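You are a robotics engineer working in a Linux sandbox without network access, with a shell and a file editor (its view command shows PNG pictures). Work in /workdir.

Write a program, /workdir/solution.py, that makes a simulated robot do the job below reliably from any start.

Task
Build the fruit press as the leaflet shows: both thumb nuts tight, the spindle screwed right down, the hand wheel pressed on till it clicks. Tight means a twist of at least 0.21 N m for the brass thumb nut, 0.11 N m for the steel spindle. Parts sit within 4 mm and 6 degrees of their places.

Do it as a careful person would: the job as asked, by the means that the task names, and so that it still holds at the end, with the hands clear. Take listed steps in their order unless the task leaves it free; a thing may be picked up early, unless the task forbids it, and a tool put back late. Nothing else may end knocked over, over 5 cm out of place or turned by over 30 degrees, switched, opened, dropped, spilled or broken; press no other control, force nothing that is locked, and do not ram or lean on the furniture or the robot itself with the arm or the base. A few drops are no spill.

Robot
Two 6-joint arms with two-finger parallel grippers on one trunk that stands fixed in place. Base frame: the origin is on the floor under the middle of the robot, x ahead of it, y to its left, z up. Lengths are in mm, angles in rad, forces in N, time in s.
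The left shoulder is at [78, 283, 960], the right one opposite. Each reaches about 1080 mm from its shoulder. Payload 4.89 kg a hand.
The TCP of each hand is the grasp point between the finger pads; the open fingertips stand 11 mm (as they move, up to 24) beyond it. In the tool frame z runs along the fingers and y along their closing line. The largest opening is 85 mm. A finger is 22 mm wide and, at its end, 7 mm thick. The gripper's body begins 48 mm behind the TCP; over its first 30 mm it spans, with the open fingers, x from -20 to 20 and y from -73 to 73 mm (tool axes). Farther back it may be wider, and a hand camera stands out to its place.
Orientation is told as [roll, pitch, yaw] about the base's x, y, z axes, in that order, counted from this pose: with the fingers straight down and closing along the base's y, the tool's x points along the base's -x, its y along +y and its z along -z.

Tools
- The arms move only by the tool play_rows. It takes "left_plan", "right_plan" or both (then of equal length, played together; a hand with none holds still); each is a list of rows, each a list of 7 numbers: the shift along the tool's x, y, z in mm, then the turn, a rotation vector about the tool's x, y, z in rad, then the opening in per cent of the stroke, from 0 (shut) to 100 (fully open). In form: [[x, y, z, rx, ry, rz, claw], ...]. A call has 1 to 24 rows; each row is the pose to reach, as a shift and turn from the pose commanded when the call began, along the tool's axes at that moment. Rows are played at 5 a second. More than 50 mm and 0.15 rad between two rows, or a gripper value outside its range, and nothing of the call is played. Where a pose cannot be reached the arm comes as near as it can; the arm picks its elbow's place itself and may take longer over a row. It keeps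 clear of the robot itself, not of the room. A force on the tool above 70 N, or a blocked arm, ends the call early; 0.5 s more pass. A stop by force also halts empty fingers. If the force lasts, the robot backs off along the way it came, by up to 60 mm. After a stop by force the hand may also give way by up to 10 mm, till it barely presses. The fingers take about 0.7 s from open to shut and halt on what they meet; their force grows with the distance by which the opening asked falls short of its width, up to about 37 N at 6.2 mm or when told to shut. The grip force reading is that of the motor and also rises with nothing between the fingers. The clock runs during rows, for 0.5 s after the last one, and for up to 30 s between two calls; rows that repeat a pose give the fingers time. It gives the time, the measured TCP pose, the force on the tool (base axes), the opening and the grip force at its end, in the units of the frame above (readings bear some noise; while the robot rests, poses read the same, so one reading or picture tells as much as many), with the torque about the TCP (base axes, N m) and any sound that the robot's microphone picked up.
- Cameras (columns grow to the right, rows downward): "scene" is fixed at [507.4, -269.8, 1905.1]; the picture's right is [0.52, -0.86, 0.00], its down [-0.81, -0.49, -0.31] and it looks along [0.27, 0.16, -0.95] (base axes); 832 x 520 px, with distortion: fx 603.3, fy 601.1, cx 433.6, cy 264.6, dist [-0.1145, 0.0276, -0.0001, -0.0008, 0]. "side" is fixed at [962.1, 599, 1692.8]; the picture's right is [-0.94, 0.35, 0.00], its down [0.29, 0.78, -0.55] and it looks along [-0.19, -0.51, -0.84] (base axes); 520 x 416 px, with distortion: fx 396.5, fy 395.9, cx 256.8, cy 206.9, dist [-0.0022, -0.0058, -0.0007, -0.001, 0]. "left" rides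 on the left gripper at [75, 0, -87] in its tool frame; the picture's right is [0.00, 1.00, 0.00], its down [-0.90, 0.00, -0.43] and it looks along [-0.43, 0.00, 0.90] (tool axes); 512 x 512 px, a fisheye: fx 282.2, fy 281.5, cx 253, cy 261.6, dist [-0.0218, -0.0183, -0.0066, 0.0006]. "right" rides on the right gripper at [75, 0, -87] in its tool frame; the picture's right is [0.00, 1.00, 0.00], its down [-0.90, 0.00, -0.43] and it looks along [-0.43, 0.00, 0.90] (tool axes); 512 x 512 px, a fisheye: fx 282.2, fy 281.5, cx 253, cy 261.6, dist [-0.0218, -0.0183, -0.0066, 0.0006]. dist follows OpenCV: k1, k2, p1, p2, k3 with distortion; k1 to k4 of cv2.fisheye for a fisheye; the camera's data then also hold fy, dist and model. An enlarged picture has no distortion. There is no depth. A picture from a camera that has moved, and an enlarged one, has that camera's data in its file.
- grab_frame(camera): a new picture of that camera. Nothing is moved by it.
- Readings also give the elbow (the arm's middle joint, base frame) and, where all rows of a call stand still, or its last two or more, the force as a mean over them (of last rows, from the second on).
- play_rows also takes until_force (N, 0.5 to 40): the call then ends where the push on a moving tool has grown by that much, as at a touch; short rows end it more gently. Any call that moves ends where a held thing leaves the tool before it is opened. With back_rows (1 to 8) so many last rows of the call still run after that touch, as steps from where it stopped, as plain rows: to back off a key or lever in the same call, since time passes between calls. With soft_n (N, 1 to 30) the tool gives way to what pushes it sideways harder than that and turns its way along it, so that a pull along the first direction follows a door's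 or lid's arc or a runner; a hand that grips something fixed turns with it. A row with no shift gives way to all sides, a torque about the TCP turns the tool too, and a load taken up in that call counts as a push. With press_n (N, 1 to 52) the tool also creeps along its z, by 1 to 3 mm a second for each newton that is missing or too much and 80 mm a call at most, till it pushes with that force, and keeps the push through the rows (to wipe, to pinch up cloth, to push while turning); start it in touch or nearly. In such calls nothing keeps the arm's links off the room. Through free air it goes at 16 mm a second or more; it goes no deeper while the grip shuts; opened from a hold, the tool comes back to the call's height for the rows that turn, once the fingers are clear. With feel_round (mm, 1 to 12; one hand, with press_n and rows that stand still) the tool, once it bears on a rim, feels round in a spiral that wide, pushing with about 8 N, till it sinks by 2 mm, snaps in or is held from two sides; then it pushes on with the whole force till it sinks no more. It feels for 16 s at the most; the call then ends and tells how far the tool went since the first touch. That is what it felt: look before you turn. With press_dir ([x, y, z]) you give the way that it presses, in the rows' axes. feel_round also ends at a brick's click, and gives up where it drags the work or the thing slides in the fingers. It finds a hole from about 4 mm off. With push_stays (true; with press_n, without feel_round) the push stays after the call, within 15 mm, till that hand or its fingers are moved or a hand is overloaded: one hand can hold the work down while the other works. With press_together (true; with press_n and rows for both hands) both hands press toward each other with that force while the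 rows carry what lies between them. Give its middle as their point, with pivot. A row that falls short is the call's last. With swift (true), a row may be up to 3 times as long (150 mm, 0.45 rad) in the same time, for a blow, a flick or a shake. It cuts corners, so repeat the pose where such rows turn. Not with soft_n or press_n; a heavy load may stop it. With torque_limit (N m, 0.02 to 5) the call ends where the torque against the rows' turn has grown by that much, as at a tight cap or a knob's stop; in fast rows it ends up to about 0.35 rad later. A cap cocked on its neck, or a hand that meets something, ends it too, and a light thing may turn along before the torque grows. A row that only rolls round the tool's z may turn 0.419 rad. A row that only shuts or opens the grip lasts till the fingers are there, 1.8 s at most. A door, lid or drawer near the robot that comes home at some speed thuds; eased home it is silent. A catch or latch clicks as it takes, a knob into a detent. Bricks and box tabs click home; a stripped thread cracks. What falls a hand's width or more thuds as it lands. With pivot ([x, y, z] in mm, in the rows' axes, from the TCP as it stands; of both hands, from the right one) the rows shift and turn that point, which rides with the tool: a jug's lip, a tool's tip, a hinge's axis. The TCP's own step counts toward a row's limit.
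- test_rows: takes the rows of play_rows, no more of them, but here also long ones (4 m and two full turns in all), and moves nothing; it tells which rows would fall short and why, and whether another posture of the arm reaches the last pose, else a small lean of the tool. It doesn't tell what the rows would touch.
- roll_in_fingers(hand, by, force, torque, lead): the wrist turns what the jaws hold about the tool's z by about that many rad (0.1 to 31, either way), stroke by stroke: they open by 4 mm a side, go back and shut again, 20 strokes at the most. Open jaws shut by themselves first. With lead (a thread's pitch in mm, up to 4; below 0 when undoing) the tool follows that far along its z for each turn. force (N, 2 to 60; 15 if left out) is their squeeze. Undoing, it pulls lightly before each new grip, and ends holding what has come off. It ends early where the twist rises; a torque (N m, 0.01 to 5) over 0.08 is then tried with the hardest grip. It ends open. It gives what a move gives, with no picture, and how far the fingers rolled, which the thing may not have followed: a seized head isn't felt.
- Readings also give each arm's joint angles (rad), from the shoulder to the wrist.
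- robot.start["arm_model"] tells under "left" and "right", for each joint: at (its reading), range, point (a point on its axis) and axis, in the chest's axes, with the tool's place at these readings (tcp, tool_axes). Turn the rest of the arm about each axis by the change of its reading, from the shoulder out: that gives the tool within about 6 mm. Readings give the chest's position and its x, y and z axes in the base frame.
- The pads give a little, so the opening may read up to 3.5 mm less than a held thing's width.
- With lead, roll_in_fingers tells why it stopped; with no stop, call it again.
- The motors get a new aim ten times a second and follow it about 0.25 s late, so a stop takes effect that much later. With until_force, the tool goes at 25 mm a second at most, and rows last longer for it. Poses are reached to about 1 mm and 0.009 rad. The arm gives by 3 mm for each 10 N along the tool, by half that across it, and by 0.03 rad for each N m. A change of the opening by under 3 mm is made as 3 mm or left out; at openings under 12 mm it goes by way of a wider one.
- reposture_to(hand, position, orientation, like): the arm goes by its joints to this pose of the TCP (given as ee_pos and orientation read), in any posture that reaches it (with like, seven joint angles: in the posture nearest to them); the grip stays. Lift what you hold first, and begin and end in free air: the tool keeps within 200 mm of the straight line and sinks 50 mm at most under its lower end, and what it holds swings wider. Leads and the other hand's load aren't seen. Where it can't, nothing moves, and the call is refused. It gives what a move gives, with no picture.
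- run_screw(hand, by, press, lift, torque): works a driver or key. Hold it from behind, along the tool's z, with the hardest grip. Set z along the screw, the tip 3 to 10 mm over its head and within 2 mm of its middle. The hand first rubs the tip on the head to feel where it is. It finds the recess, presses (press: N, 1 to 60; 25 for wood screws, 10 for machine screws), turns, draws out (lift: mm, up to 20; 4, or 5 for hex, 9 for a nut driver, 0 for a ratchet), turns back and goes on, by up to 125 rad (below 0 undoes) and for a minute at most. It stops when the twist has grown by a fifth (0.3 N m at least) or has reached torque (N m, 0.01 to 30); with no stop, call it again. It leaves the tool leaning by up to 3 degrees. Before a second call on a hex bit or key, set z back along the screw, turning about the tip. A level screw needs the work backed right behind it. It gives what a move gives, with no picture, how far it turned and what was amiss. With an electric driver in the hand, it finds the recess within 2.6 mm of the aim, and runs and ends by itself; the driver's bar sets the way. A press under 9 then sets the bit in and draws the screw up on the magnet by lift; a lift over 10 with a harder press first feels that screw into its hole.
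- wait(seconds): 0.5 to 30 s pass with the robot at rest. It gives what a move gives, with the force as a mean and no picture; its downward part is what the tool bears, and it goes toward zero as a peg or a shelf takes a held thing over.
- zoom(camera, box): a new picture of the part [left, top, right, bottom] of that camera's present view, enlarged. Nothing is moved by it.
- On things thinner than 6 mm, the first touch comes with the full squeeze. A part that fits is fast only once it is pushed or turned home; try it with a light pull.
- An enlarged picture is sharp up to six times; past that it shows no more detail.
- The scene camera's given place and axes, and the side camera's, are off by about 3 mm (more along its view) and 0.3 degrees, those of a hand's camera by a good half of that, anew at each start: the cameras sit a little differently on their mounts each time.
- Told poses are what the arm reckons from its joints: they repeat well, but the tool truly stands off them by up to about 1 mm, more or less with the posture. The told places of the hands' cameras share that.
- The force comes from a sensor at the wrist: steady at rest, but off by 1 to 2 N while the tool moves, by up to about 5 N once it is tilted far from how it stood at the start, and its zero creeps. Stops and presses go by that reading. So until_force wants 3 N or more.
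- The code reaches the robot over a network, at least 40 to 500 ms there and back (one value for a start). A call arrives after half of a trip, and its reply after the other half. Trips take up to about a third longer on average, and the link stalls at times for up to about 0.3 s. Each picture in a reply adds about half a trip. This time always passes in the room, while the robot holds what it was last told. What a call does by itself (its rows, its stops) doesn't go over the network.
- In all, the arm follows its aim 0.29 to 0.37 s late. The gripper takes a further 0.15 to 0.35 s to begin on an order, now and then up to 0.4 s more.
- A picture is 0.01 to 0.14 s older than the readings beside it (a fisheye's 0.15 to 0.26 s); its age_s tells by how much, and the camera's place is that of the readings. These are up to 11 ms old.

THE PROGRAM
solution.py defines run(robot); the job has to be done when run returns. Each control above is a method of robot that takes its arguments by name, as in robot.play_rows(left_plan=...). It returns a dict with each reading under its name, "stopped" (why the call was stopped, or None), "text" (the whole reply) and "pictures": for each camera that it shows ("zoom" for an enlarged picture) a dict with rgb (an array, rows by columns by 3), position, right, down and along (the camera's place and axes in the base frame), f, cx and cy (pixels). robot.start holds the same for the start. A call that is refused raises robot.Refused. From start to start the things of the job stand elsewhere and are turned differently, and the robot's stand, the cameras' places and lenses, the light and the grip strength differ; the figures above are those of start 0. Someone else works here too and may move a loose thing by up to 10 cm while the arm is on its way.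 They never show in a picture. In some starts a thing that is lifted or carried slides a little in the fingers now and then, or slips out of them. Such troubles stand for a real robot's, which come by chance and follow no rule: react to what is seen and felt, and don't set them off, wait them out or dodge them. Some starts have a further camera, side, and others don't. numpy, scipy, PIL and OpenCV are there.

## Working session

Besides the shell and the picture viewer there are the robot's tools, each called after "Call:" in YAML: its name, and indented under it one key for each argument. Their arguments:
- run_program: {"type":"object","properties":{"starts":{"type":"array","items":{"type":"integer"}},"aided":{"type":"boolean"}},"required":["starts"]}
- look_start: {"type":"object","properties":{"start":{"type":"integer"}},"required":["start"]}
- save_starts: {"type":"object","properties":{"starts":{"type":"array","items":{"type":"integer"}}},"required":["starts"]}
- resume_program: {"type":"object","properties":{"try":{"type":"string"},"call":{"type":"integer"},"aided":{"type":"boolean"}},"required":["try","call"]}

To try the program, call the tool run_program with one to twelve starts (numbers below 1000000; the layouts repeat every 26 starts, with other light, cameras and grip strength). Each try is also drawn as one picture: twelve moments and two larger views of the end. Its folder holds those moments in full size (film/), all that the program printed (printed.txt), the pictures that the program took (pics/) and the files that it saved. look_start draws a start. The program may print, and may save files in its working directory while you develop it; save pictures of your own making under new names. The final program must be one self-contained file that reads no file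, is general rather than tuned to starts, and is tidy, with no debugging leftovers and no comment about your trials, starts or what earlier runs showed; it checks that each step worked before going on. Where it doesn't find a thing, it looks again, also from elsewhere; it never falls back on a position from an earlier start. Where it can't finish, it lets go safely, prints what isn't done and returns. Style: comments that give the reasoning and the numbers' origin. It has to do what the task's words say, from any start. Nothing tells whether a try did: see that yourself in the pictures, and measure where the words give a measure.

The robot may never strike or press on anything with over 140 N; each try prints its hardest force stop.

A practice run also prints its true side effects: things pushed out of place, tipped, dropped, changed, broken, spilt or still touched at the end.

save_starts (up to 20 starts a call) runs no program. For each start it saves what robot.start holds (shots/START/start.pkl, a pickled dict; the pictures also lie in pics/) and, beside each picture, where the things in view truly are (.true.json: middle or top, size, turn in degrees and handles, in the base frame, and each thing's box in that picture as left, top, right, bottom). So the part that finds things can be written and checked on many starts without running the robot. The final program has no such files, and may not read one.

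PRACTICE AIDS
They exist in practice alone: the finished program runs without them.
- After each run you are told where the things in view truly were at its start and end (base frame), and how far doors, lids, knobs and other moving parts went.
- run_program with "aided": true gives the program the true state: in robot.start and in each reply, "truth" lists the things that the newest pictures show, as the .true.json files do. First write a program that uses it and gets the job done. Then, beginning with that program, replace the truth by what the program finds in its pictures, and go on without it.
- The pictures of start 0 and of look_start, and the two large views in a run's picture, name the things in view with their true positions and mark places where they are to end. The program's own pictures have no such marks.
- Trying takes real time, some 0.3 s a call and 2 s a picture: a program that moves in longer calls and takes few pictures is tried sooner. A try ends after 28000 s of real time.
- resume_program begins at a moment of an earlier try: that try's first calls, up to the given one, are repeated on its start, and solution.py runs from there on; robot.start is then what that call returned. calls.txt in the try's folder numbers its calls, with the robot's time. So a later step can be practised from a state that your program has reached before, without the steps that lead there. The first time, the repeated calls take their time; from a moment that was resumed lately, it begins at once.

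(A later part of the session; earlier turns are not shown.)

```bash
cd /workdir; cut -c1-700 runs/003_start0/printed.txt | head -50; ls runs/003_start0/pics | grep png | tr '\n' ' '
```

```text
move right [ 760  -60 1000] err [-0.5  0.9  0.2] [0.    0.001 0.   ] F [0.0, -0.1, -0.1] None 1.5s 2.0 []
clock: 2.0
left_ee_pos: [601.3, 356.7, 1096.6]
left_orientation: [0.0, 0.0, 0.0]
left_wrist_force: [0.2, 0.4, 0.1]
left_ft_torque: [-0.04, 0.02, 0.0]
left_finger_gap: 85.3
left_grasp_force: 0.1
left_joint angles: [-0.133, 0.091, 0.0, 1.593, 1.684, 1.571, -0.131]
left_elbow: [99.1, 418.0, 1383.0]
right_ee_pos: [759.5, -59.1, 1000.2]
right_orientation: [0.0, 0.001, 0.0]
right_wrist_force: [0.0, -0.1, -0.1]
right_ft_torque: [0.03, -0.02, 0.02]
right_finger_gap: 85.3
right_grasp_force: 0.1
right_joint angles: [0.305, 0.737, 0.0, 0.916, 1.653, 1.571, 0.305]
right_elbow: [330.0, -328.1, 1274.9]
right joints allow a turn about the tool's z of: [2.618, -3.316]
chest position: [-0.0, 0.2, 960.0]
chest axes: [[1.0, 0.0001, 0.0], [-0.0001, 1.0, -0.0001], [0.0, 0.0001, 1.0]]
{'stopped': <class 'NoneType'>, 'text': <class 'str'>, 'clock': <class 'float'>, 'left_ee_pos': <class 'list'>, 'left_orientation': <class 'list'>, 'left_wrist_force': <class 'list'>, 'left_ft_torque': <class 'list'>, 'left_finger_gap': <class 'float'>, 'left_grasp_force': <class 'float'>, 'left_joint angles': <class 'list'>, 'left_elbow': <class 'list'>, 'right_ee_pos': <class 'list'>, 'right_orientation': <class 'list'>, 'right_wrist_force': <class 'list'>, 'right_ft_torque': <class 'list'>, 'right_finger_gap': <class 'float'>, 'right_grasp_force': <class 'float'>, 'right_joint angles': <class 'list'>, 'right_elbow': <class 'list'>, "right joints allow a turn about the tool's z of": <class
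{}
move right [ 760  -60 1000] err [ 0.3 -1.  -0.2] [0.002 0.    0.   ] F [0.0, 0.4, -0.1] None 0.7s 3.2 []
move right [ 760  -60 1000] err [-0.2  0.1  0. ] [0. 0. 0.] F [0.2, 0.0, -0.1] None 0.7s 4.3 []
1.5370497703552246 0.42 times; it has an f, cx and cy of its own {'position': array([ 685.2,  -60.6, 1086.8]), 'right': array([-1.e-04,  1.e+00,  4.e-04]), 'down': array([ 9.025e-01, -1.000e-04,  4.305e-01]), 'along': array([ 4.305e-01,  5.000e-04, -9.025e-01]), 'f': 119.4, 'cx': 255.8, 'cy': 255.8, 'age_s': 0.216} (512, 512, 3)
1.1933491230010986 1.67 times; it has an f, cx and cy of its own {'position': array([ 685.2,  -60.7, 1086.8]), 'right': array([-0.e+00,  1.e+00,  5.e-04]), 'down': array([ 9.026e-01, -2.000e-04,  4.305e-01]), 'along': array([ 4.305e-01,  5.000e-04, -9.026e-01]), 'f': 471.6, 'cx': 248.6, 'cy': 269.2, 'age_s': 0.217} (512, 512, 3)
1.1755738258361816 2.21 times; it has an f, cx and cy of its own {'position': array([ 685.3,  -60.7, 1086.8]), 'right': array([-0.e+00,  1.e+00,  4.e-04]), 'down': array([ 9.026e-01, -1.000e-04,  4.305e-01]), 'along': array([ 4.305e-01,  4.000e-04, -9.026e-01]), 'f': 622.6, 'cx': 247.2, 'cy': 150.4, 'age_s': 0.208} (512, 512, 3)
1.4307096004486084 0.77 times; it has an f, cx and cy of its own {'position': array([ 685.3,  -60.7, 1086.8]), 'right': array([-1.e-04,  1.e+00,  4.e-04]), 'down': array([ 9.026e-01, -1.000e-04,  4.305e-01]), 'along': array([ 4.305e-01,  4.000e-04, -9.026e-01]), 'f': 218.2, 'cx': 43.8, 'cy': 467.8, 'age_s': 0.192} (512, 512, 3)
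1.1672823429107666 taken
{'stopped': None, 'text': 'right hand would fall short: row 2 (row 2: joint 3 at its end (1 is at the shoulder); short by 100.0 mm and 0.0 rad; no clear posture reaches the last pose from here)', 'right hand would fall short': 'row 2 (row 2: joint 3 at its end (1 is at the shoulder); short by 100.0 mm and 0.0 rad; no clear posture reaches the last pose from here)', 'truth': [{'name': 'green press pan', 'centre': [779.0, -44.0, 839.0], 'size': [208.0, 230.0, 199.0], 'yaw': -86.0, 'tilt': 0, 'foot_top_z': [740.0, 939.0]}, {'name': 'slotted basket ring', 'centre': [850.0, -259.0, 748.0], 'size': [118.0, 118.0, 16.0], 'yaw': -68.0, 'tilt': 0, 'foot_top_z': [740.0, 756.0]}, {'name': 'oak stave', 
move right [ 760 -260 1000] err [0.4 0.5 1.1] [ 0.004 -0.002  0.   ] F [-0.2, -0.1, 0.4] None 1.2s 8.8 []
move right [ 850 -259  850] err [ 0.  -0.5 -0.7] [-0.007  0.     0.   ] F [0.1, -0.4, 0.2] None 1.2s 11.0 []
move right [ 850 -420  850] err [-0.6 -0.7  0.6] [0.002 0.    0.   ] F [0.3, 0.0, 0.4] None 1.3s 13.2 []
move right [ 700 -430  850] err [ 0.  -0.4  0.1] [-0.002 -0.002 -0.   ] F [0.0, -0.2, 0.7] None 1.2s 15.4 []
move right [ 680 -330  880] err [ 0.6  0.6 -0.6] [-0.004  0.     0.   ] F [0.2, -0.4, -0.2] None 1.3s 17.3 []
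000_left.png 000_right.png 000_scene.png 000_side.png 004_zoom.png 005_zoom.png 006_zoom.png 008_zoom.png 009_right.png 012_zoom.png 015_zoom.png 017_zoom.png 019_zoom.png 022_zoom.png 
```

```bash
cd /workdir; cat > dev/mont.py <<'E'
import sys, cv2, numpy as np
def mont(files,out,cols=3,w=512):
    ims=[]
    for f in files:
        im=cv2.imread(f) if isinstance(f,str) else f
        h=int(round(im.shape[0]*w/im.shape[1]))
        im=cv2.resize(im,(w,h),interpolation=cv2.INTER_AREA if w<=im.shape[1] else cv2.INTER_CUBIC)
        if isinstance(f,str): cv2.putText(im,f.split('/')[-1][:-4],(4,14),0,0.45,(0,255,255),1)
        ims.append(im)
    H=max(i.shape[0] for i in ims)
    ims=[np.vstack([i,np.zeros((H-i.shape[0],w,3),np.uint8)]) for i in ims]
    while len(ims)%cols: ims.append(np.zeros_like(ims[0]))
    cv2.imwrite(out,np.vstack([np.hstack(ims[i:i+cols]) for i in range(0,len(ims),cols)]))
if __name__=='__main__':
    mont(sys.argv[3:],'/workdir/dbg/m.png',int(sys.argv[1]),int(sys.argv[2]))
E
cd runs/003_start0/pics; python3 /workdir/dev/mont.py 3 512 009_right.png 005_zoom.png 012_zoom.png 015_zoom.png 017_zoom.png 019_zoom.png
```

```text
(no output)
```

View /workdir/dbg/m.png

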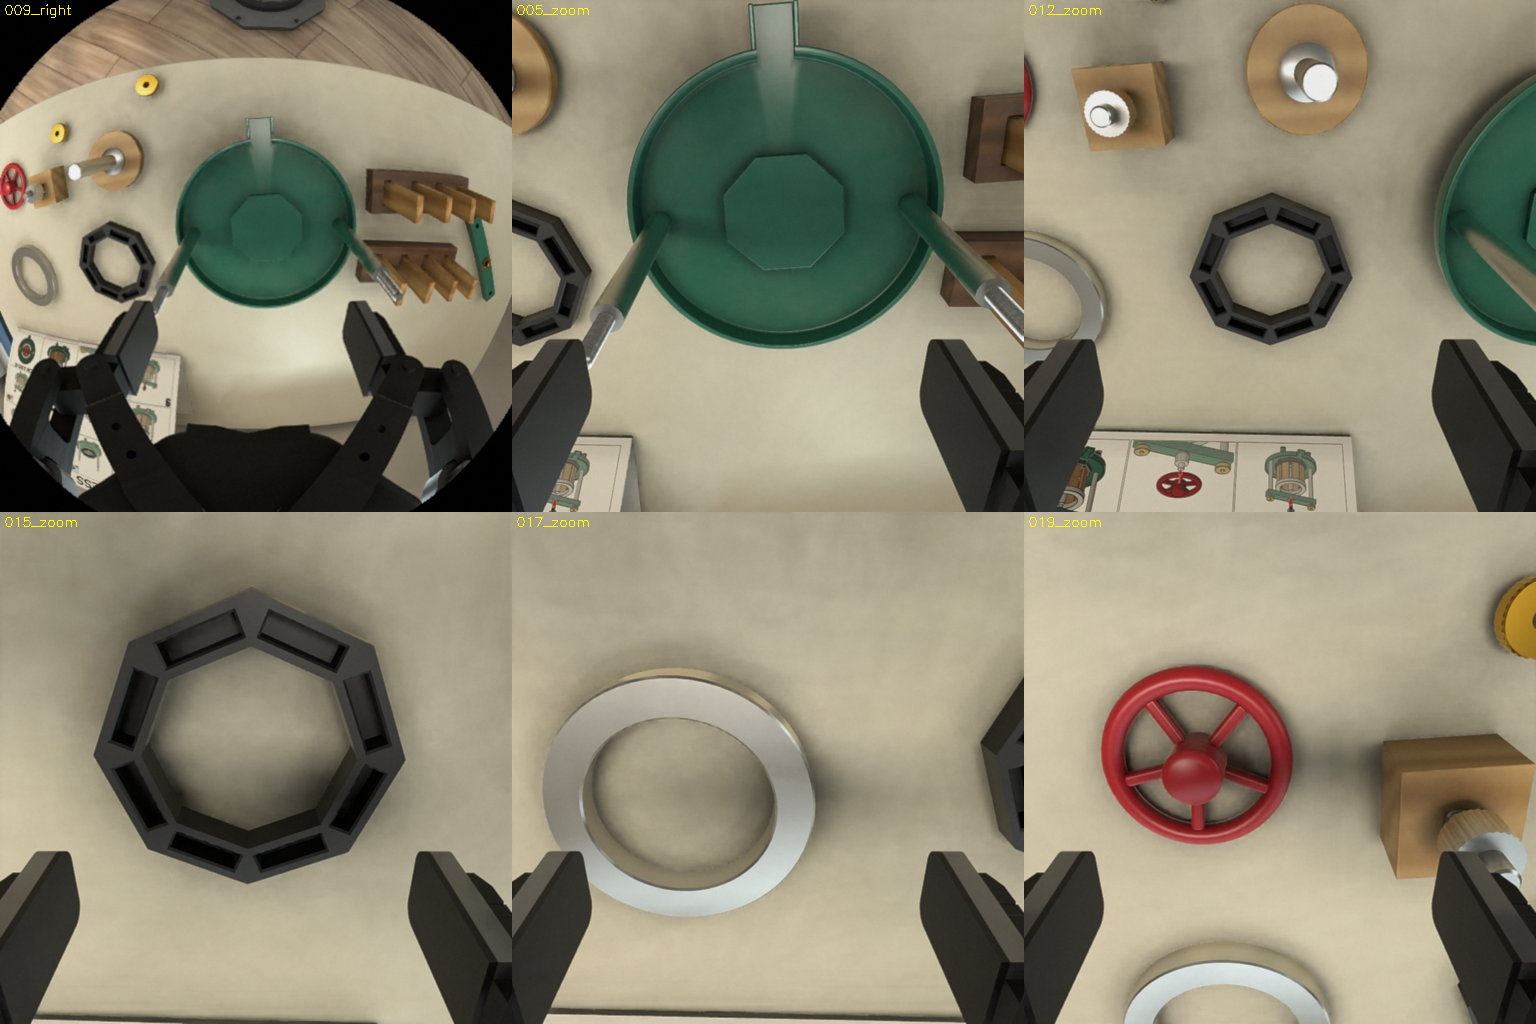

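```bash
cd /workdir; cat > dev/x0.py <<'E'
import numpy as np, pickle, time, cv2
from scipy.spatial.transform import Rotation as Rot
np.set_printoptions(suppress=True,precision=3,linewidth=200)
R0=np.diag([-1.,1,-1])
def rot(rpy): return Rot.from_euler('xyz',rpy).as_matrix()@R0
def down(yaw,pitch=0,roll=0): return rot([roll,pitch,yaw])
CAMP=np.array([75.,0,-87]); CAMR=np.array([[0,1,0],[-.9026,0,-.4305],[-.4305,0,.9026]])
class A:
    def __init__(s,robot):
        s.r=robot; s.last=robot.start; s.open={h:min(100,robot.start[h+'_finger_gap']/.85) for h in('left','right')}
        s.cmd={h:s.pose(h) for h in ('left','right')}; s.n=0; s.log=[]
    def pose(s,h): return np.array(s.last[h+'_ee_pos'],float),rot(s.last[h+'_orientation'])
    def move(s,h,p=None,R=None,op=None,step=45,rep=0,**k):
        if op is not None: s.open[h]=op
        p0,Ra=s.cmd[h]
        if p is None: p=p0
        if R is None: R=Ra
        p=np.array(p,float)
        d=Ra.T@(p-p0); w=Rot.from_matrix(Ra.T@R).as_rotvec()
        n=int(max(1,np.ceil(np.linalg.norm(d)/step),np.ceil(np.linalg.norm(w)/0.14)))
        m=min(n,24)
        rows=[[*map(float,d*i/n),*map(float,w*i/n),s.open[h]] for i in range(1,m+1)]
        rows=(rows+[rows[-1]]*rep)[:24]
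        s.last=s.r.play_rows(**{h+'_plan':rows},**k)
        s.cmd[h]=(p0+Ra@d*m/n,Ra@Rot.from_rotvec(w*m/n).as_matrix())
        p1,R1=s.pose(h)
        L=s.last
        extra=[l for l in L['text'].split('\n') if not l.startswith(('left_','right_','clock','chest','right joints','left joints'))]
        print('mv',h[0],np.round(p,1),'err',np.round(p1-p,1),np.round(Rot.from_matrix(R1@R.T).as_rotvec(),3),'F',L[h+'_wrist_force'],L[h+'_ft_torque'],'gap',L[h+'_finger_gap'],L[h+'_grasp_force'],L['clock'],extra)
        if L['stopped'] or 'press_n' in k or 'soft_n' in k: s.cmd[h]=s.pose(h); return L
        if m<n: return s.move(h,p,R,step=step,**k)
        return s.last
    def zoom(s,h,P,rad,name=''):
        p,R=s.pose(h); c=CAMR@(R.T@(np.array(P,float)-p)-CAMP)
        cam=s.r.start['pictures'].get(h) or s.r.grab_frame(camera=h)['pictures'][h]
        s.r.start['pictures'][h]=cam
        th=np.arctan2(np.hypot(c[0],c[1]),c[2]); u=np.array([cam['cx'],cam['cy']])+cam['f']*th*c[:2]/np.hypot(c[0],c[1])
        w=cam['f']*rad/np.linalg.norm(c)
        box=np.clip([u[0]-w,u[1]-w,u[0]+w,u[1]+w],0,511)
        z=s.r.zoom(camera=h,box=[int(b) for b in box])['pictures']['zoom']
        z['tcp']=(p,R); z['name']=name; z['hand']=h
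        s.log.append(z); pickle.dump(s.log,open('zooms.pkl','wb'))
        return z
    def look(s,h,P,dist,R,rad,name=''):
        along=R@CAMR[2]
        s.move(h,np.array(P)-along*dist-R@CAMP,R,rep=2)
        return s.zoom(h,P,rad,name)
E
cat dev/x0.py > solution.py; cat >> solution.py <<'E'
def run(robot):
    a=A(robot); h='right'
    a.move(h,[700,-260,1000],down(0))
    for i in range(3): a.move(h)
    for i in range(6): a.move(h,[700,-260+0.3*(i+1),1000]); 
    for i in range(6): a.move(h,[700,-260+1.8-0.3*(i+1),1000]); 
    for i in range(3):
        z=robot.zoom(camera=h,box=[200,200,300,300])['pictures']['zoom']; print(z['position'],z['right'],z['along'],z['f'])
        print(robot.wait(seconds=0.5)['right_ee_pos'])
    # pan
    a.move(h,[700,-60,1030])
    a.look(h,[779,-44,770],330,down(0),120,'pan')
    a.look(h,[779,-44,770],330,down(0),50,'pan')
    a.zoom(h,[785,-130,925],25,'stud'); a.zoom(h,[773,42,925],25,'stud')
    a.look(h,[785,-130,925],160,down(0),25,'stud')
    a.look(h,[785,-130,925],170,down(0,-0.7),25,'stud')
    a.look(h,[779,-44,790],330,down(0,-0.8),130,'pan')
    a.zoom(h,[779,-44,770],50,'pan')
    a.zoom(h,[675,-51,760],40,'pan')
    a.move(h,[650,-260,1000],down(0))
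    a.look(h,[850,-259,756],220,down(0),72,'ring')
    a.zoom(h,[805,-240,756],25,'ring')
    a.look(h,[850,-259,756],260,down(0,0.3),72,'ring')
    a.look(h,[703,-236,790],250,down(0),70,'plate')
    a.look(h,[703,-236,790],250,down(0,-0.7),70,'plate')
    a.look(h,[723,-355,790],200,down(0,-0.7),45,'spindle')
    a.look(h,[723,-355,800],180,down(0),30,'spindle')
    a.look(h,[723,-355,800],180,down(0,0.44),20,'spindle')
    a.look(h,[647,-330,750],200,down(0,0),22,'nut')
    a.look(h,[647,-330,750],220,down(0,-0.6),22,'nut')
    a.look(h,[690,-480,750],220,down(0,-0.6),55,'wheel')
    a.look(h,[690,-480,750],220,down(0),55,'wheel')
    a.look(h,[877,-456,750],220,down(0),72,'hoop')
    a.look(h,[877,-456,750],260,down(0,-0.5),72,'hoop')
    h='left'
    a.look(h,[845,354,755],260,down(0),110,'bar')
    a.zoom(h,[845,354,755],25,'bar')
    a.zoom(h,[778,300,755],25,'bar')
    a.look(h,[845,354,755],260,down(0,-0.5),110,'bar')
    a.move(h,[700,300,950],down(0))
    a.look(h,[738,194,820],220,down(0),100,'staves')
    a.zoom(h,[738,194,830],30,'staves')
    a.look(h,[738,194,800],260,down(0,-0.7),100,'staves')
E
```

```text
(no output)
```

Call:
run_program:
  starts: [0]
  aided: true

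```text
start 0: the program ran to its end; ended at 91 s after 77 calls; force stops 0; side effects: none; picture: runs/004_start0/film.png
truly, at the start (base frame, mm): green press pan middle [779.0, -44.0, 839.0], turned -86.0 degrees; slotted basket ring middle [850.0, -259.0, 748.0], turned -68.0 degrees; oak stave middle [735.0, 236.0, 795.0], turned 4.0 degrees; oak stave middle [738.0, 194.0, 795.0], turned 4.0 degrees; oak stave middle [741.0, 152.0, 795.0], turned 4.0 degrees; oak stave middle [744.0, 110.0, 795.0], turned 4.0 degrees; oak stave middle [845.0, 238.0, 795.0], turned 0.0 degrees; oak stave middle [845.0, 196.0, 795.0], turned 0.0 degrees; oak stave middle [845.0, 154.0, 795.0], turned 0.0 degrees; oak stave middle [845.0, 112.0, 795.0], turned 0.0 degrees; steel top hoop middle [877.0, -456.0, 747.0], turned -59.0 degrees; press plate middle [703.0, -236.0, 792.0], turned -84.0 degrees; green cross bar middle [845.0, 354.0, 750.0], turned 39.0 degrees; brass thumb nut middle [647.0, -330.0, 747.0], turned -144.0 degrees; brass thumb nut middle [609.0, -187.0, 747.0], turned -73.0 degrees; steel spindle middle [723.0, -355.0, 779.0], turned -86.0 degrees
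truly, at the end (base frame, mm): green press pan middle [779.0, -44.0, 839.0], turned -86.0 degrees; slotted basket ring middle [850.0, -259.0, 748.0], turned -68.0 degrees; oak stave middle [735.0, 236.0, 795.0], turned 4.0 degrees; oak stave middle [738.0, 194.0, 795.0], turned 4.0 degrees; oak stave middle [741.0, 152.0, 795.0], turned 4.0 degrees; oak stave middle [744.0, 110.0, 795.0], turned 4.0 degrees; oak stave middle [845.0, 238.0, 795.0], turned 0.0 degrees; oak stave middle [845.0, 196.0, 795.0], turned 0.0 degrees; oak stave middle [845.0, 154.0, 795.0], turned 0.0 degrees; oak stave middle [845.0, 112.0, 795.0], turned 0.0 degrees; steel top hoop middle [877.0, -456.0, 747.0], turned -59.0 degrees; press plate middle [703.0, -236.0, 792.0], turned -84.0 degrees; green cross bar middle [845.0, 354.0, 750.0], turned 39.0 degrees; brass thumb nut middle [647.0, -330.0, 747.0], turned -144.0 degrees; brass thumb nut middle [609.0, -187.0, 747.0], turned -73.0 degrees; steel spindle middle [723.0, -355.0, 779.0], turned -86.0 degrees
0.02, 0.25, 0.02] gap 85.3 0.1 38.2 []
mv r [ 650. -260. 1000.] err [-0.5  0.2  0.9] [0.004 0.    0.002] F [0.5, -0.3, -0.1] [0.04, 0.07, -0.01] gap 85.3 0.1 41.7 []
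mv r [ 830.3 -259.   867.6] err [-0.5  0.   0.3] [-0.     0.002  0.002] F [0.2, -0.6, 0.2] [0.08, 0.03, 0.02] gap 85.3 0.0 44.0 []
mv r [ 858.4 -259.   908. ] err [-0.6  0.1  0.5] [ 0.    -0.002  0.002] F [-0.6, -0.1, 0.2] [0.04, -0.11, -0.01] gap 85.3 0.1 46.9 []
mv r [ 670.4 -236.   928.6] err [-0.6  0.   0.1] [-0.002 -0.     0.002] F [0.4, 0.0, -0.1] [0.01, 0.06, 0.01] gap 85.3 0.0 49.6 []
mv r [ 588.7 -236.   875. ] err [-0.1  0.4  0.5] [-0.002 -0.001  0.001] F [2.1, -0.3, -0.5] [0.03, 0.22, 0.05] gap 85.3 0.1 52.4 []
mv r [ 654.3 -355.   854.4] err [ 0.  -0.2  0.9] [ 0.    -0.001  0.002] F [2.4, -0.1, -0.3] [-0.01, 0.26, 0.0] gap 85.3 0.0 55.0 []
mv r [ 720.5 -355.   875.5] err [ 0.1 -0.3  0.7] [-0.003 -0.004  0.002] F [0.0, -0.3, -0.2] [0.04, 0.0, 0.01] gap 85.3 0.0 57.8 []
mv r [ 752.9 -355.   869.3] err [0.3 0.2 0.8] [ 0.002 -0.002  0.003] F [-1.2, -0.3, 0.4] [0.05, -0.21, -0.05] gap 85.3 0.1 60.4 []
mv r [ 635.9 -330.   843.5] err [-0.4  0.6  1. ] [-0.003  0.001  0.002] F [0.3, -0.5, 0.6] [0.09, 0.03, 0.0] gap 85.3 0.0 62.9 []
mv r [ 567.7 -330.   831. ] err [0.2 0.  0.1] [-0.002 -0.    -0.001] F [2.2, -0.2, -0.4] [0.01, 0.24, 0.03] gap 85.3 0.0 65.6 []
mv r [ 610.7 -480.   831. ] err [0.2 0.1 0.7] [-0.002  0.001 -0.001] F [2.1, 0.1, -0.4] [-0.03, 0.24, 0.0] gap 85.3 0.0 68.2 []
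mv r [ 670.3 -480.   861.6] err [-0.3  0.   0.3] [-0.002 -0.004 -0.002] F [0.1, -0.1, 0.4] [0.0, 0.01, 0.0] gap 85.3 0.0 70.9 []
mv r [ 857.3 -456.   861.6] err [-0.5  0.4  0.2] [-0.002 -0.004 -0.002] F [0.1, -0.1, -0.1] [0.01, 0.0, 0.0] gap 85.3 0.1 73.7 []
mv r [ 773.8 -456.   861.9] err [ 0.  -0.1  0.8] [ 0.     0.003 -0.004] F [2.4, 0.2, -0.4] [-0.03, 0.28, 0.0] gap 85.3 0.0 76.3 []
mv l [808.1 354.  902.7] err [-0.5  0.7 -0.5] [0. 0. 0.] F [0.0, -0.4, -0.3] [0.06, -0.01, 0.0] gap 85.3 0.0 79.5 []
mv l [741.8 354.  866.9] err [-0.1  0.4  0. ] [-0.002 -0.001 -0.001] F [0.8, 0.6, -0.6] [-0.09, 0.04, -0.04] gap 85.3 0.1 82.8 []
mv l [700. 300. 950.] err [-0.2  0.   0.8] [ 0.    -0.002  0.002] F [-0.1, 0.1, -0.4] [-0.01, 0.0, -0.01] gap 85.3 0.0 85.2 []
mv l [718.3 194.  931.6] err [-0.4  0.1  0.2] [-0.002 -0.     0.002] F [0.2, -0.4, -0.4] [0.04, 0.06, -0.01] gap 85.3 0.1 87.1 []
mv l [614.6 194.  889.2] err [-0.5 -0.1  0.2] [ 0.    -0.004  0.   ] F [0.5, 0.9, -1.0] [-0.09, -0.07, -0.08] gap 85.3 0.1 90.4 []
```

```bash
cd /workdir; head -24 runs/004_start0/printed.txt | cut -c1-130; ls runs/004_start0; python3 - <<'E'
import pickle,sys; sys.path.insert(0,'dev')
from mont import mont
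import cv2
Z=pickle.load(open('runs/004_start0/zooms.pkl','rb'))
ims=[]
for i,z in enumerate(Z):
    im=z['rgb'][:,:,::-1].copy(); cv2.putText(im,f"{i} {z['name']} {z['f']:.0f}",(4,20),0,0.7,(0,255,255),2); ims.append(im)
mont(ims[:16],'dbg/m.png',4,400); mont(ims[16:],'dbg/m2.png',5,380)
E
```

```text
mv r [ 700. -260. 1000.] err [-0.1 -0.4  0.7] [ 0.002  0.001 -0.   ] F [0.1, 0.1, -0.3] [-0.02, 0.01, 0.0] gap 85.3 0.1 1.8 []
mv r [ 700. -260. 1000.] err [-0.5  0.   0.5] [0.002 0.    0.   ] F [0.1, 0.1, 0.0] [0.0, 0.02, 0.01] gap 85.3 0.1 3.0 []
mv r [ 700. -260. 1000.] err [-0.5  0.   0.5] [0.002 0.    0.   ] F [0.1, 0.1, 0.1] [-0.02, 0.01, 0.02] gap 85.3 0.0 4.1 []
mv r [ 700. -260. 1000.] err [-0.5  0.   0.5] [0.002 0.    0.   ] F [-0.1, 0.0, 0.0] [0.0, -0.01, 0.01] gap 85.3 0.0 5.2 []
mv r [ 700.  -259.7 1000. ] err [-0.5 -0.3  0.5] [0.002 0.    0.   ] F [0.0, 0.0, 0.2] [0.01, 0.01, 0.01] gap 85.3 0.0 6.3 []
mv r [ 700.  -259.4 1000. ] err [-0.2  0.4  0.3] [0.002 0.    0.   ] F [0.1, 0.1, 0.2] [-0.01, 0.0, 0.01] gap 85.3 0.1 7.5 []
mv r [ 700.  -259.1 1000. ] err [-0.2  0.   0.2] [0.002 0.    0.   ] F [0.2, 0.1, 0.1] [-0.02, 0.02, 0.0] gap 85.3 0.1 8.6 []
mv r [ 700.  -258.8 1000. ] err [-0.2 -0.3  0.2] [0.002 0.    0.   ] F [0.2, -0.1, 0.0] [0.02, 0.01, 0.01] gap 85.3 0.0 9.8 []
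mv r [ 700.  -258.5 1000. ] err [-0.2 -0.6  0.2] [0.002 0.    0.   ] F [0.1, -0.1, 0.1] [0.02, 0.0, 0.0] gap 85.3 0.1 10.9 []
mv r [ 700.  -258.2 1000. ] err [-0.7  0.   0.2] [-0.  0.  0.] F [0.3, 0.2, 0.2] [-0.01, 0.04, 0.02] gap 85.3 0.1 12.1 []
mv r [ 700.  -258.5 1000. ] err [-0.7  0.3  0.2] [0.002 0.    0.   ] F [0.2, 0.1, 0.1] [-0.02, 0.03, 0.01] gap 85.3 0.1 13.2 []
mv r [ 700.  -258.8 1000. ] err [-0.1 -0.1  0.4] [0.002 0.    0.   ] F [0.1, 0.2, 0.0] [-0.03, 0.01, 0.01] gap 85.3 0.1 14.4 []
mv r [ 700.  -259.1 1000. ] err [-0.1  0.1  0.4] [0.002 0.    0.   ] F [-0.1, 0.0, 0.1] [-0.02, -0.02, 0.0] gap 85.3 0.0 15.5 []
mv r [ 700.  -259.4 1000. ] err [-0.1  0.4  0.4] [0.002 0.    0.   ] F [0.2, 0.2, 0.1] [-0.03, 0.03, 0.01] gap 85.3 0.1 16.6 []
mv r [ 700.  -259.7 1000. ] err [-0.1  0.7  0.4] [0.002 0.    0.   ] F [0.1, 0.1, 0.0] [-0.03, 0.01, 0.01] gap 85.3 0.1 17.8 []
mv r [ 700. -260. 1000.] err [0.4 0.3 0.2] [0.002 0.    0.   ] F [0.2, -0.1, 0.0] [0.01, 0.01, 0.01] gap 85.3 0.1 18.9 []
[ 625.5 -260.5 1086.9] [0.    1.    0.001] [ 0.431  0.001 -0.903] 1403.7
[700.4, -259.7, 1000.3]
[ 625.5 -260.5 1086.9] [-0.     1.     0.001] [ 0.431  0.001 -0.903] 1403.7
[700.4, -259.7, 1000.3]
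[ 625.5 -260.5 1086.9] [0.    1.    0.001] [ 0.431  0.001 -0.903] 1403.7
[700.4, -259.7, 1000.3]
mv r [ 700.  -60. 1030.] err [0.3 0.5 0.4] [-0.001  0.     0.   ] F [0.2, -0.1, 0.1] [0.03, 0.01, 0.01] gap 85.3 0.1 25.9 []
mv r [711.9 -44.  980.9] err [-0.4 -0.1 -0.1] [0.002 0.    0.   ] F [0.5, -0.1, 0.1] [0.03, 0.04, 0.01] gap 85.3 0.0 27.6 []
calls.txt
film
film.png
pics
printed.txt
solution.py
zooms.pkl
```

View /workdir/dbg/m.png

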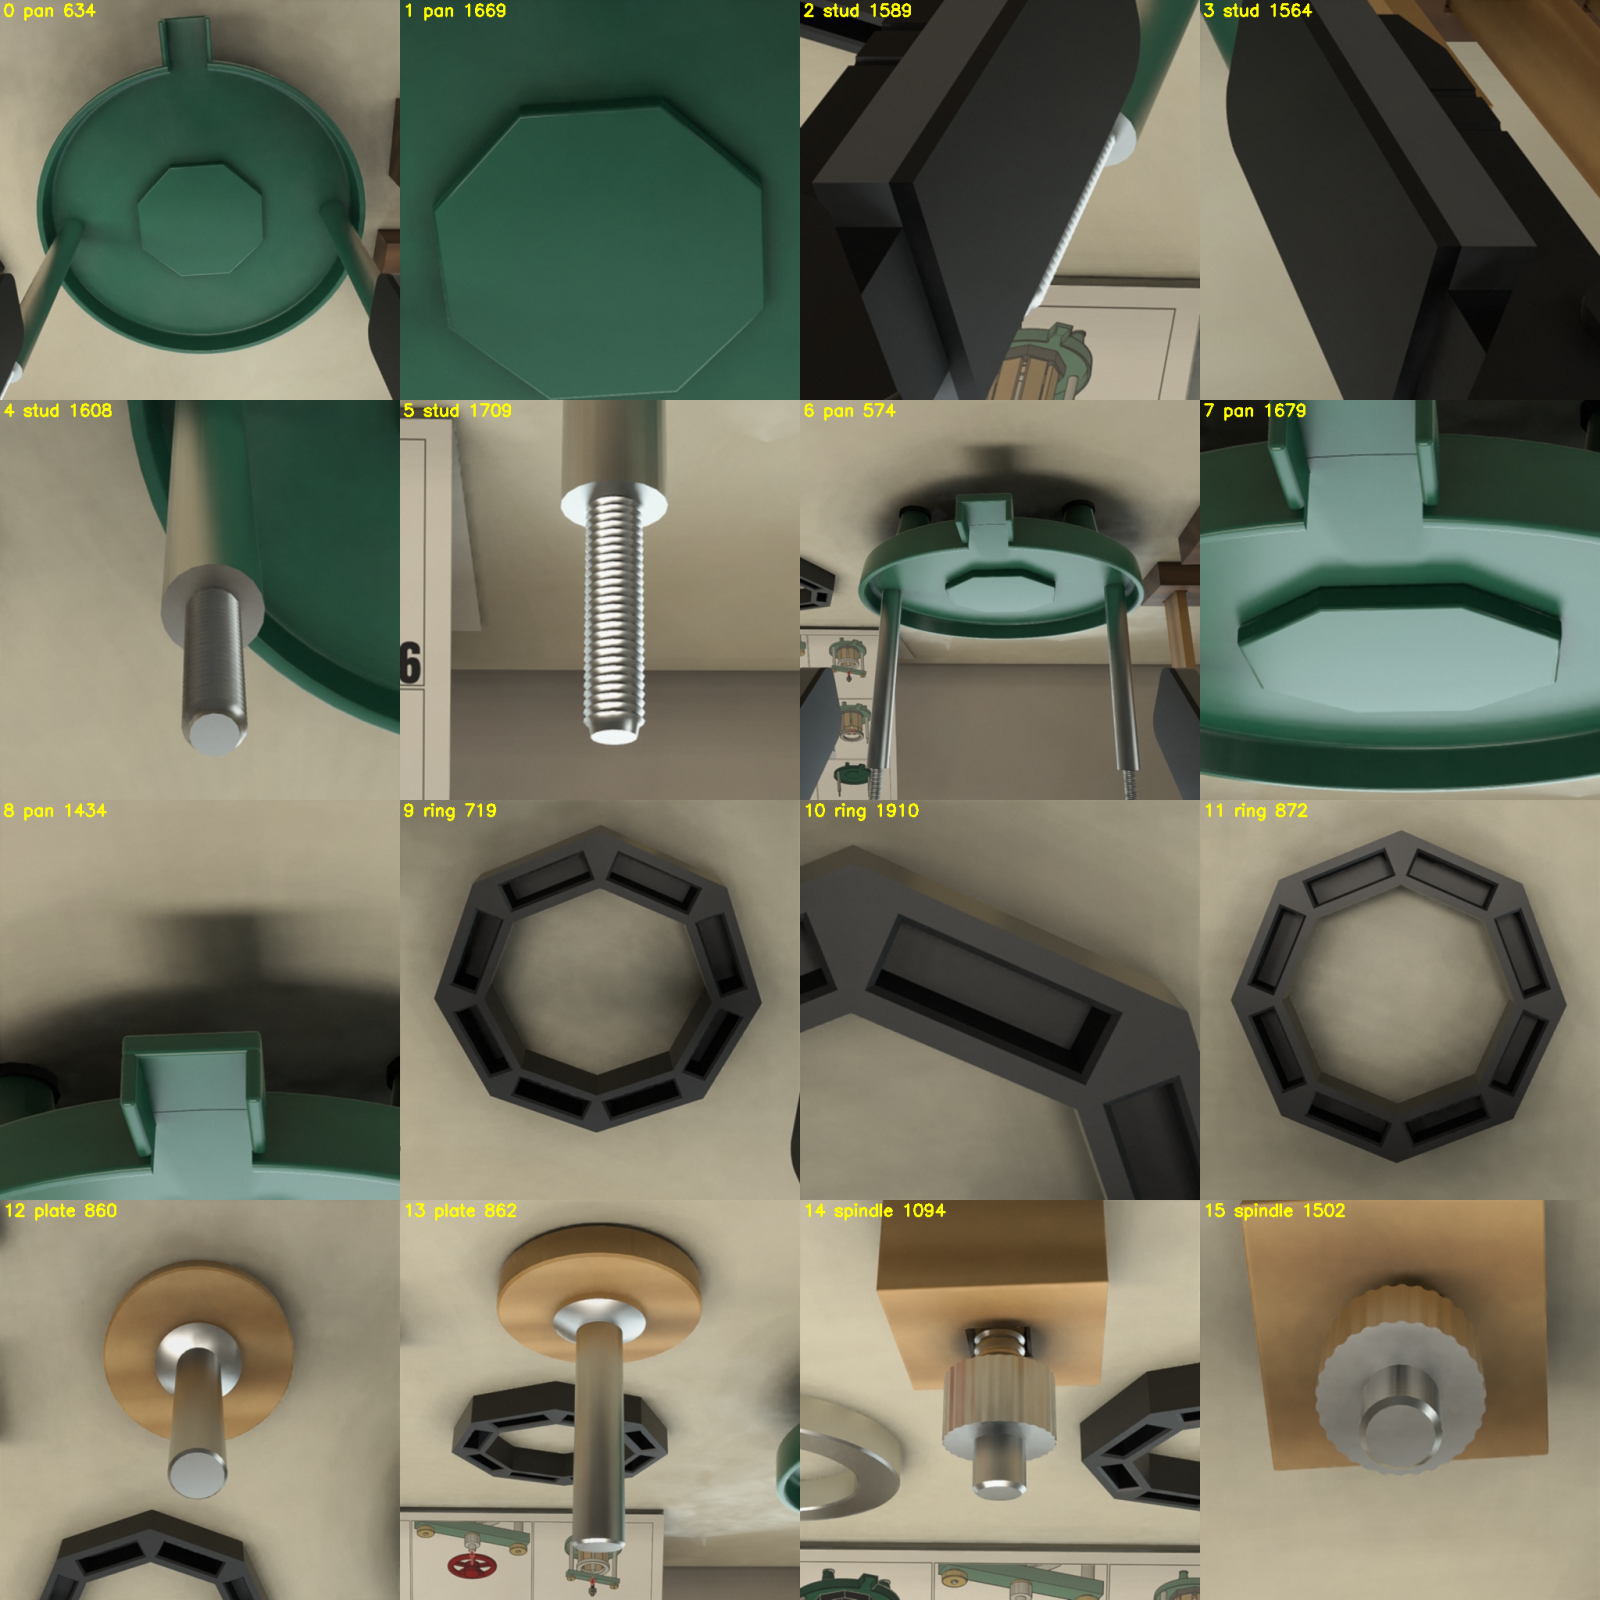

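View /workdir/dbg/m2.png

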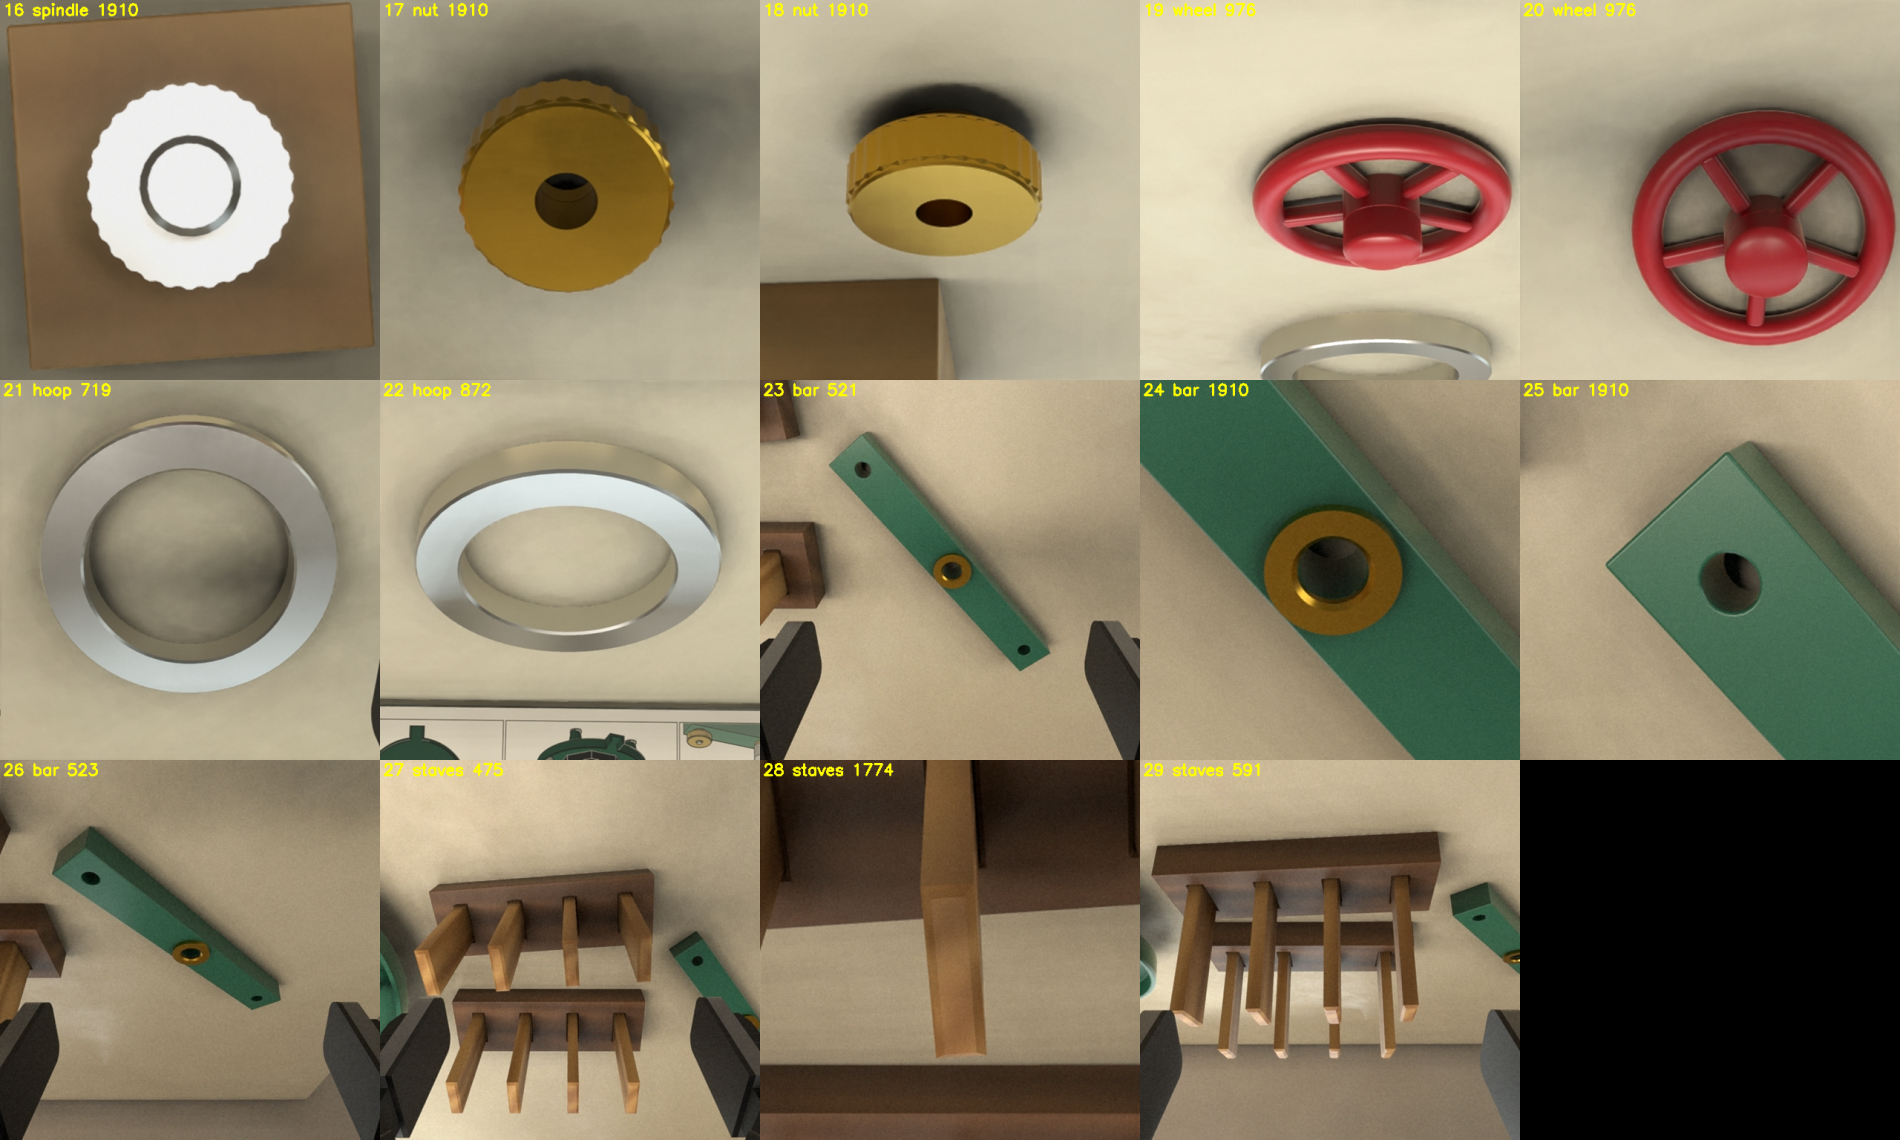

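```bash
cd /workdir; python3 - <<'E'
s=open('dev/x0.py').read()
s=s.replace("class A:","LOG=open('log.txt','w')\ndef print(*a): LOG.write(' '.join(map(str,a))+'\\n'); LOG.flush()\nclass A:")
s=s.replace("z['tcp']=(p,R);","z['tcp']=(p,R); z['cmd']=s.cmd[h]; z['q']=s.last[h+'_joint angles']; z['gap']=s.last[h+'_finger_gap'];")
s+='''
    def szoom(s,cam,P,rad,name=''):
        c=s.r.start['pictures'].get(cam) or s.r.grab_frame(camera=cam)['pictures'][cam]
        s.r.start['pictures'][cam]=c
        v=np.array([c['right'],c['down'],c['along']])@(np.array(P)-c['position'])
        u=np.array([c['cx'],c['cy']])+c['f']*v[:2]/v[2]; w=c['f']*rad/v[2]
        z=s.r.zoom(camera=cam,box=[int(b) for b in (u[0]-w,u[1]-w,u[0]+w,u[1]+w)])['pictures']['zoom']
        z['name']=name; z['hand']=cam; s.log.append(z); pickle.dump(s.log,open('zooms.pkl','wb'))
'''
open('dev/x0.py','w').write(s)
E
cat dev/x0.py > solution.py; cat >> solution.py <<'E'
def run(robot):
    a=A(robot); h='right'
    a.move(h,[750,-260,1000],down(0))
    for yaw,d,pit in [(0,200,0),(0,200,0),(0,280,0),(0,240,0.3),(0,280,-0.3),(0.8,220,0),(1.57,220,0),(1.57,280,0),(2.4,220,0),(0.8,280,0),(-0.8,220,0),(-1.57,220,0),(-1.57,280,0),(-0.4,240,0)]:
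        a.look(h,[850+np.random.uniform(-3,3),-259+np.random.uniform(-3,3),756],d,down(yaw,pit),75,'ring')
    a.move(h,[700,-80,1100],down(0),rep=2)
    a.move(h,[620,100-200,900],down(0),rep=2)
    def show(p,yaw,op,name,c=(0,0,0),rad=80):
        a.move(h,[p[0],p[1],900],down(yaw),op=op)
        a.move(h,p,rep=2,step=30)
        a.move(h,op=0,rep=3)
        a.move(h,[p[0],p[1],900],step=30,rep=2)
        robot.wait(seconds=1)
        a.move(h,rep=4)
        a.zoom(h,a.cmd[h][0]+a.cmd[h][1]@np.array([0,0,15]),50,name)
        a.move(h,[620,-260,1150],down(0,-0.8))
        a.move(h,[600,-220,1380],down(0,-2.6),rep=3)
        P=a.cmd[h][0]+a.cmd[h][1]@np.array(c)
        a.szoom('scene',P,rad,name)
        a.szoom('side',P,rad,name)
        a.move(h,[620,-260,1150],down(0,-0.8))
        a.move(h,[p[0],p[1],900],down(yaw))
        a.move(h,[p[0],p[1],p[2]+0.5],step=30,rep=2)
        a.move(h,op=op,rep=3)
        a.move(h,[p[0],p[1],900])
    show([877,-456+51,767],0,50,'hoop',(0,-51,25))
    show([647,-330,768],0,60,'nut',(0,0,25),25)
    show([723,-355,805],0,60,'spindle',(0,0,35),40)
    pickle.dump(a.log,open('zooms.pkl','wb'))
E
```

```text
(no output)
```

Call:
run_program:
  starts: [0]

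```text
start 0: the program crashed; ended at 69 s after 42 calls; force stops 0; side effects: press hoop is still touched; picture: runs/005_start0/film.png
truly, at the start (base frame, mm): green press pan middle [779.0, -44.0, 839.0], turned -86.0 degrees; slotted basket ring middle [850.0, -259.0, 748.0], turned -68.0 degrees; oak stave middle [735.0, 236.0, 795.0], turned 4.0 degrees; oak stave middle [738.0, 194.0, 795.0], turned 4.0 degrees; oak stave middle [741.0, 152.0, 795.0], turned 4.0 degrees; oak stave middle [744.0, 110.0, 795.0], turned 4.0 degrees; oak stave middle [845.0, 238.0, 795.0], turned 0.0 degrees; oak stave middle [845.0, 196.0, 795.0], turned 0.0 degrees; oak stave middle [845.0, 154.0, 795.0], turned 0.0 degrees; oak stave middle [845.0, 112.0, 795.0], turned 0.0 degrees; steel top hoop middle [877.0, -456.0, 747.0], turned -59.0 degrees; press plate middle [703.0, -236.0, 792.0], turned -84.0 degrees; green cross bar middle [845.0, 354.0, 750.0], turned 39.0 degrees; brass thumb nut middle [647.0, -330.0, 747.0], turned -144.0 degrees; brass thumb nut middle [609.0, -187.0, 747.0], turned -73.0 degrees; steel spindle middle [723.0, -355.0, 779.0], turned -86.0 degrees
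truly, at the end (base frame, mm): green press pan middle [779.0, -44.0, 839.0], turned -86.0 degrees; slotted basket ring middle [850.0, -259.0, 748.0], turned -68.0 degrees; oak stave middle [735.0, 236.0, 795.0], turned 4.0 degrees; oak stave middle [738.0, 194.0, 795.0], turned 4.0 degrees; oak stave middle [741.0, 152.0, 795.0], turned 4.0 degrees; oak stave middle [744.0, 110.0, 795.0], turned 4.0 degrees; oak stave middle [845.0, 238.0, 795.0], turned 0.0 degrees; oak stave middle [845.0, 196.0, 795.0], turned 0.0 degrees; oak stave middle [845.0, 154.0, 795.0], turned 0.0 degrees; oak stave middle [845.0, 112.0, 795.0], turned 0.0 degrees; steel top hoop middle [610.0, -270.0, 1397.0], turned -118.0 degrees; press plate middle [703.0, -236.0, 792.0], turned -84.0 degrees; green cross bar middle [845.0, 354.0, 750.0], turned 39.0 degrees; brass thumb nut middle [647.0, -330.0, 747.0], turned -144.0 degrees; brass thumb nut middle [609.0, -187.0, 747.0], turned -73.0 degrees; steel spindle middle [723.0, -355.0, 779.0], turned -86.0 degrees
Traceback (most recent call last):
  File "solution.py", line 83, in run
    show([877,-456+51,767],0,50,'hoop',(0,-51,25))
    ~~~~^^^^^^^^^^^^^^^^^^^^^^^^^^^^^^^^^^^^^^^^^^
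  File "solution.py", line 77, in show
    a.szoom('side',P,rad,name)
    ~~~~~~~^^^^^^^^^^^^^^^^^^^
  File "solution.py", line 56, in szoom
    z=s.r.zoom(camera=cam,box=[int(b) for b in (u[0]-w,u[1]-w,u[0]+w,u[1]+w)])['pictures']['zoom']
      ~~~~~~~~^^^^^^^^^^^^^^^^^^^^^^^^^^^^^^^^^^^^^^^^^^^^^^^^^^^^^^^^^^^^^^^^
Refused: -163 is not a number from 0 to 416
```

```bash
cd /workdir; cp runs/005_start0/zooms.pkl dbg/ringviews.pkl; cp runs/004_start0/zooms.pkl dbg/geom.pkl; python3 - <<'E'
s=open('solution.py').read()
s=s.replace("        a.szoom('side',P,rad,name)\n","")
i=s.index("    for yaw,d,pit in"); j=s.index("    def show")
s=s[:i]+s[j:]
s=s.replace("    pickle.dump(a.log,open('zooms.pkl','wb'))\n","")
s+='''    z=robot.zoom(camera='scene',box=[545,390,615,455])['pictures']['zoom']
    im=z['rgb'].astype(int); m=(im[...,0]>1.8*im[...,1])&(im[...,0]>70); v,u=np.nonzero(m)
    d=z['along']+z['right']*(u.mean()-z['cx'])/z['f']+z['down']*(v.mean()-z['cy'])/z['f']; P=z['position']+d*(748-z['position'][2])/d[2]
    print('wheel',P)
    show([P[0],P[1],772],0,60,'wheel',(0,0,25),50)
'''
s=s.replace("    def szoom","    def szoom").replace("s.log.append(z); pickle","s.log.append(z); pickle")
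open('solution.py','w').write(s)
E
grep -c pickle.dump solution.py
```

```text
2
```

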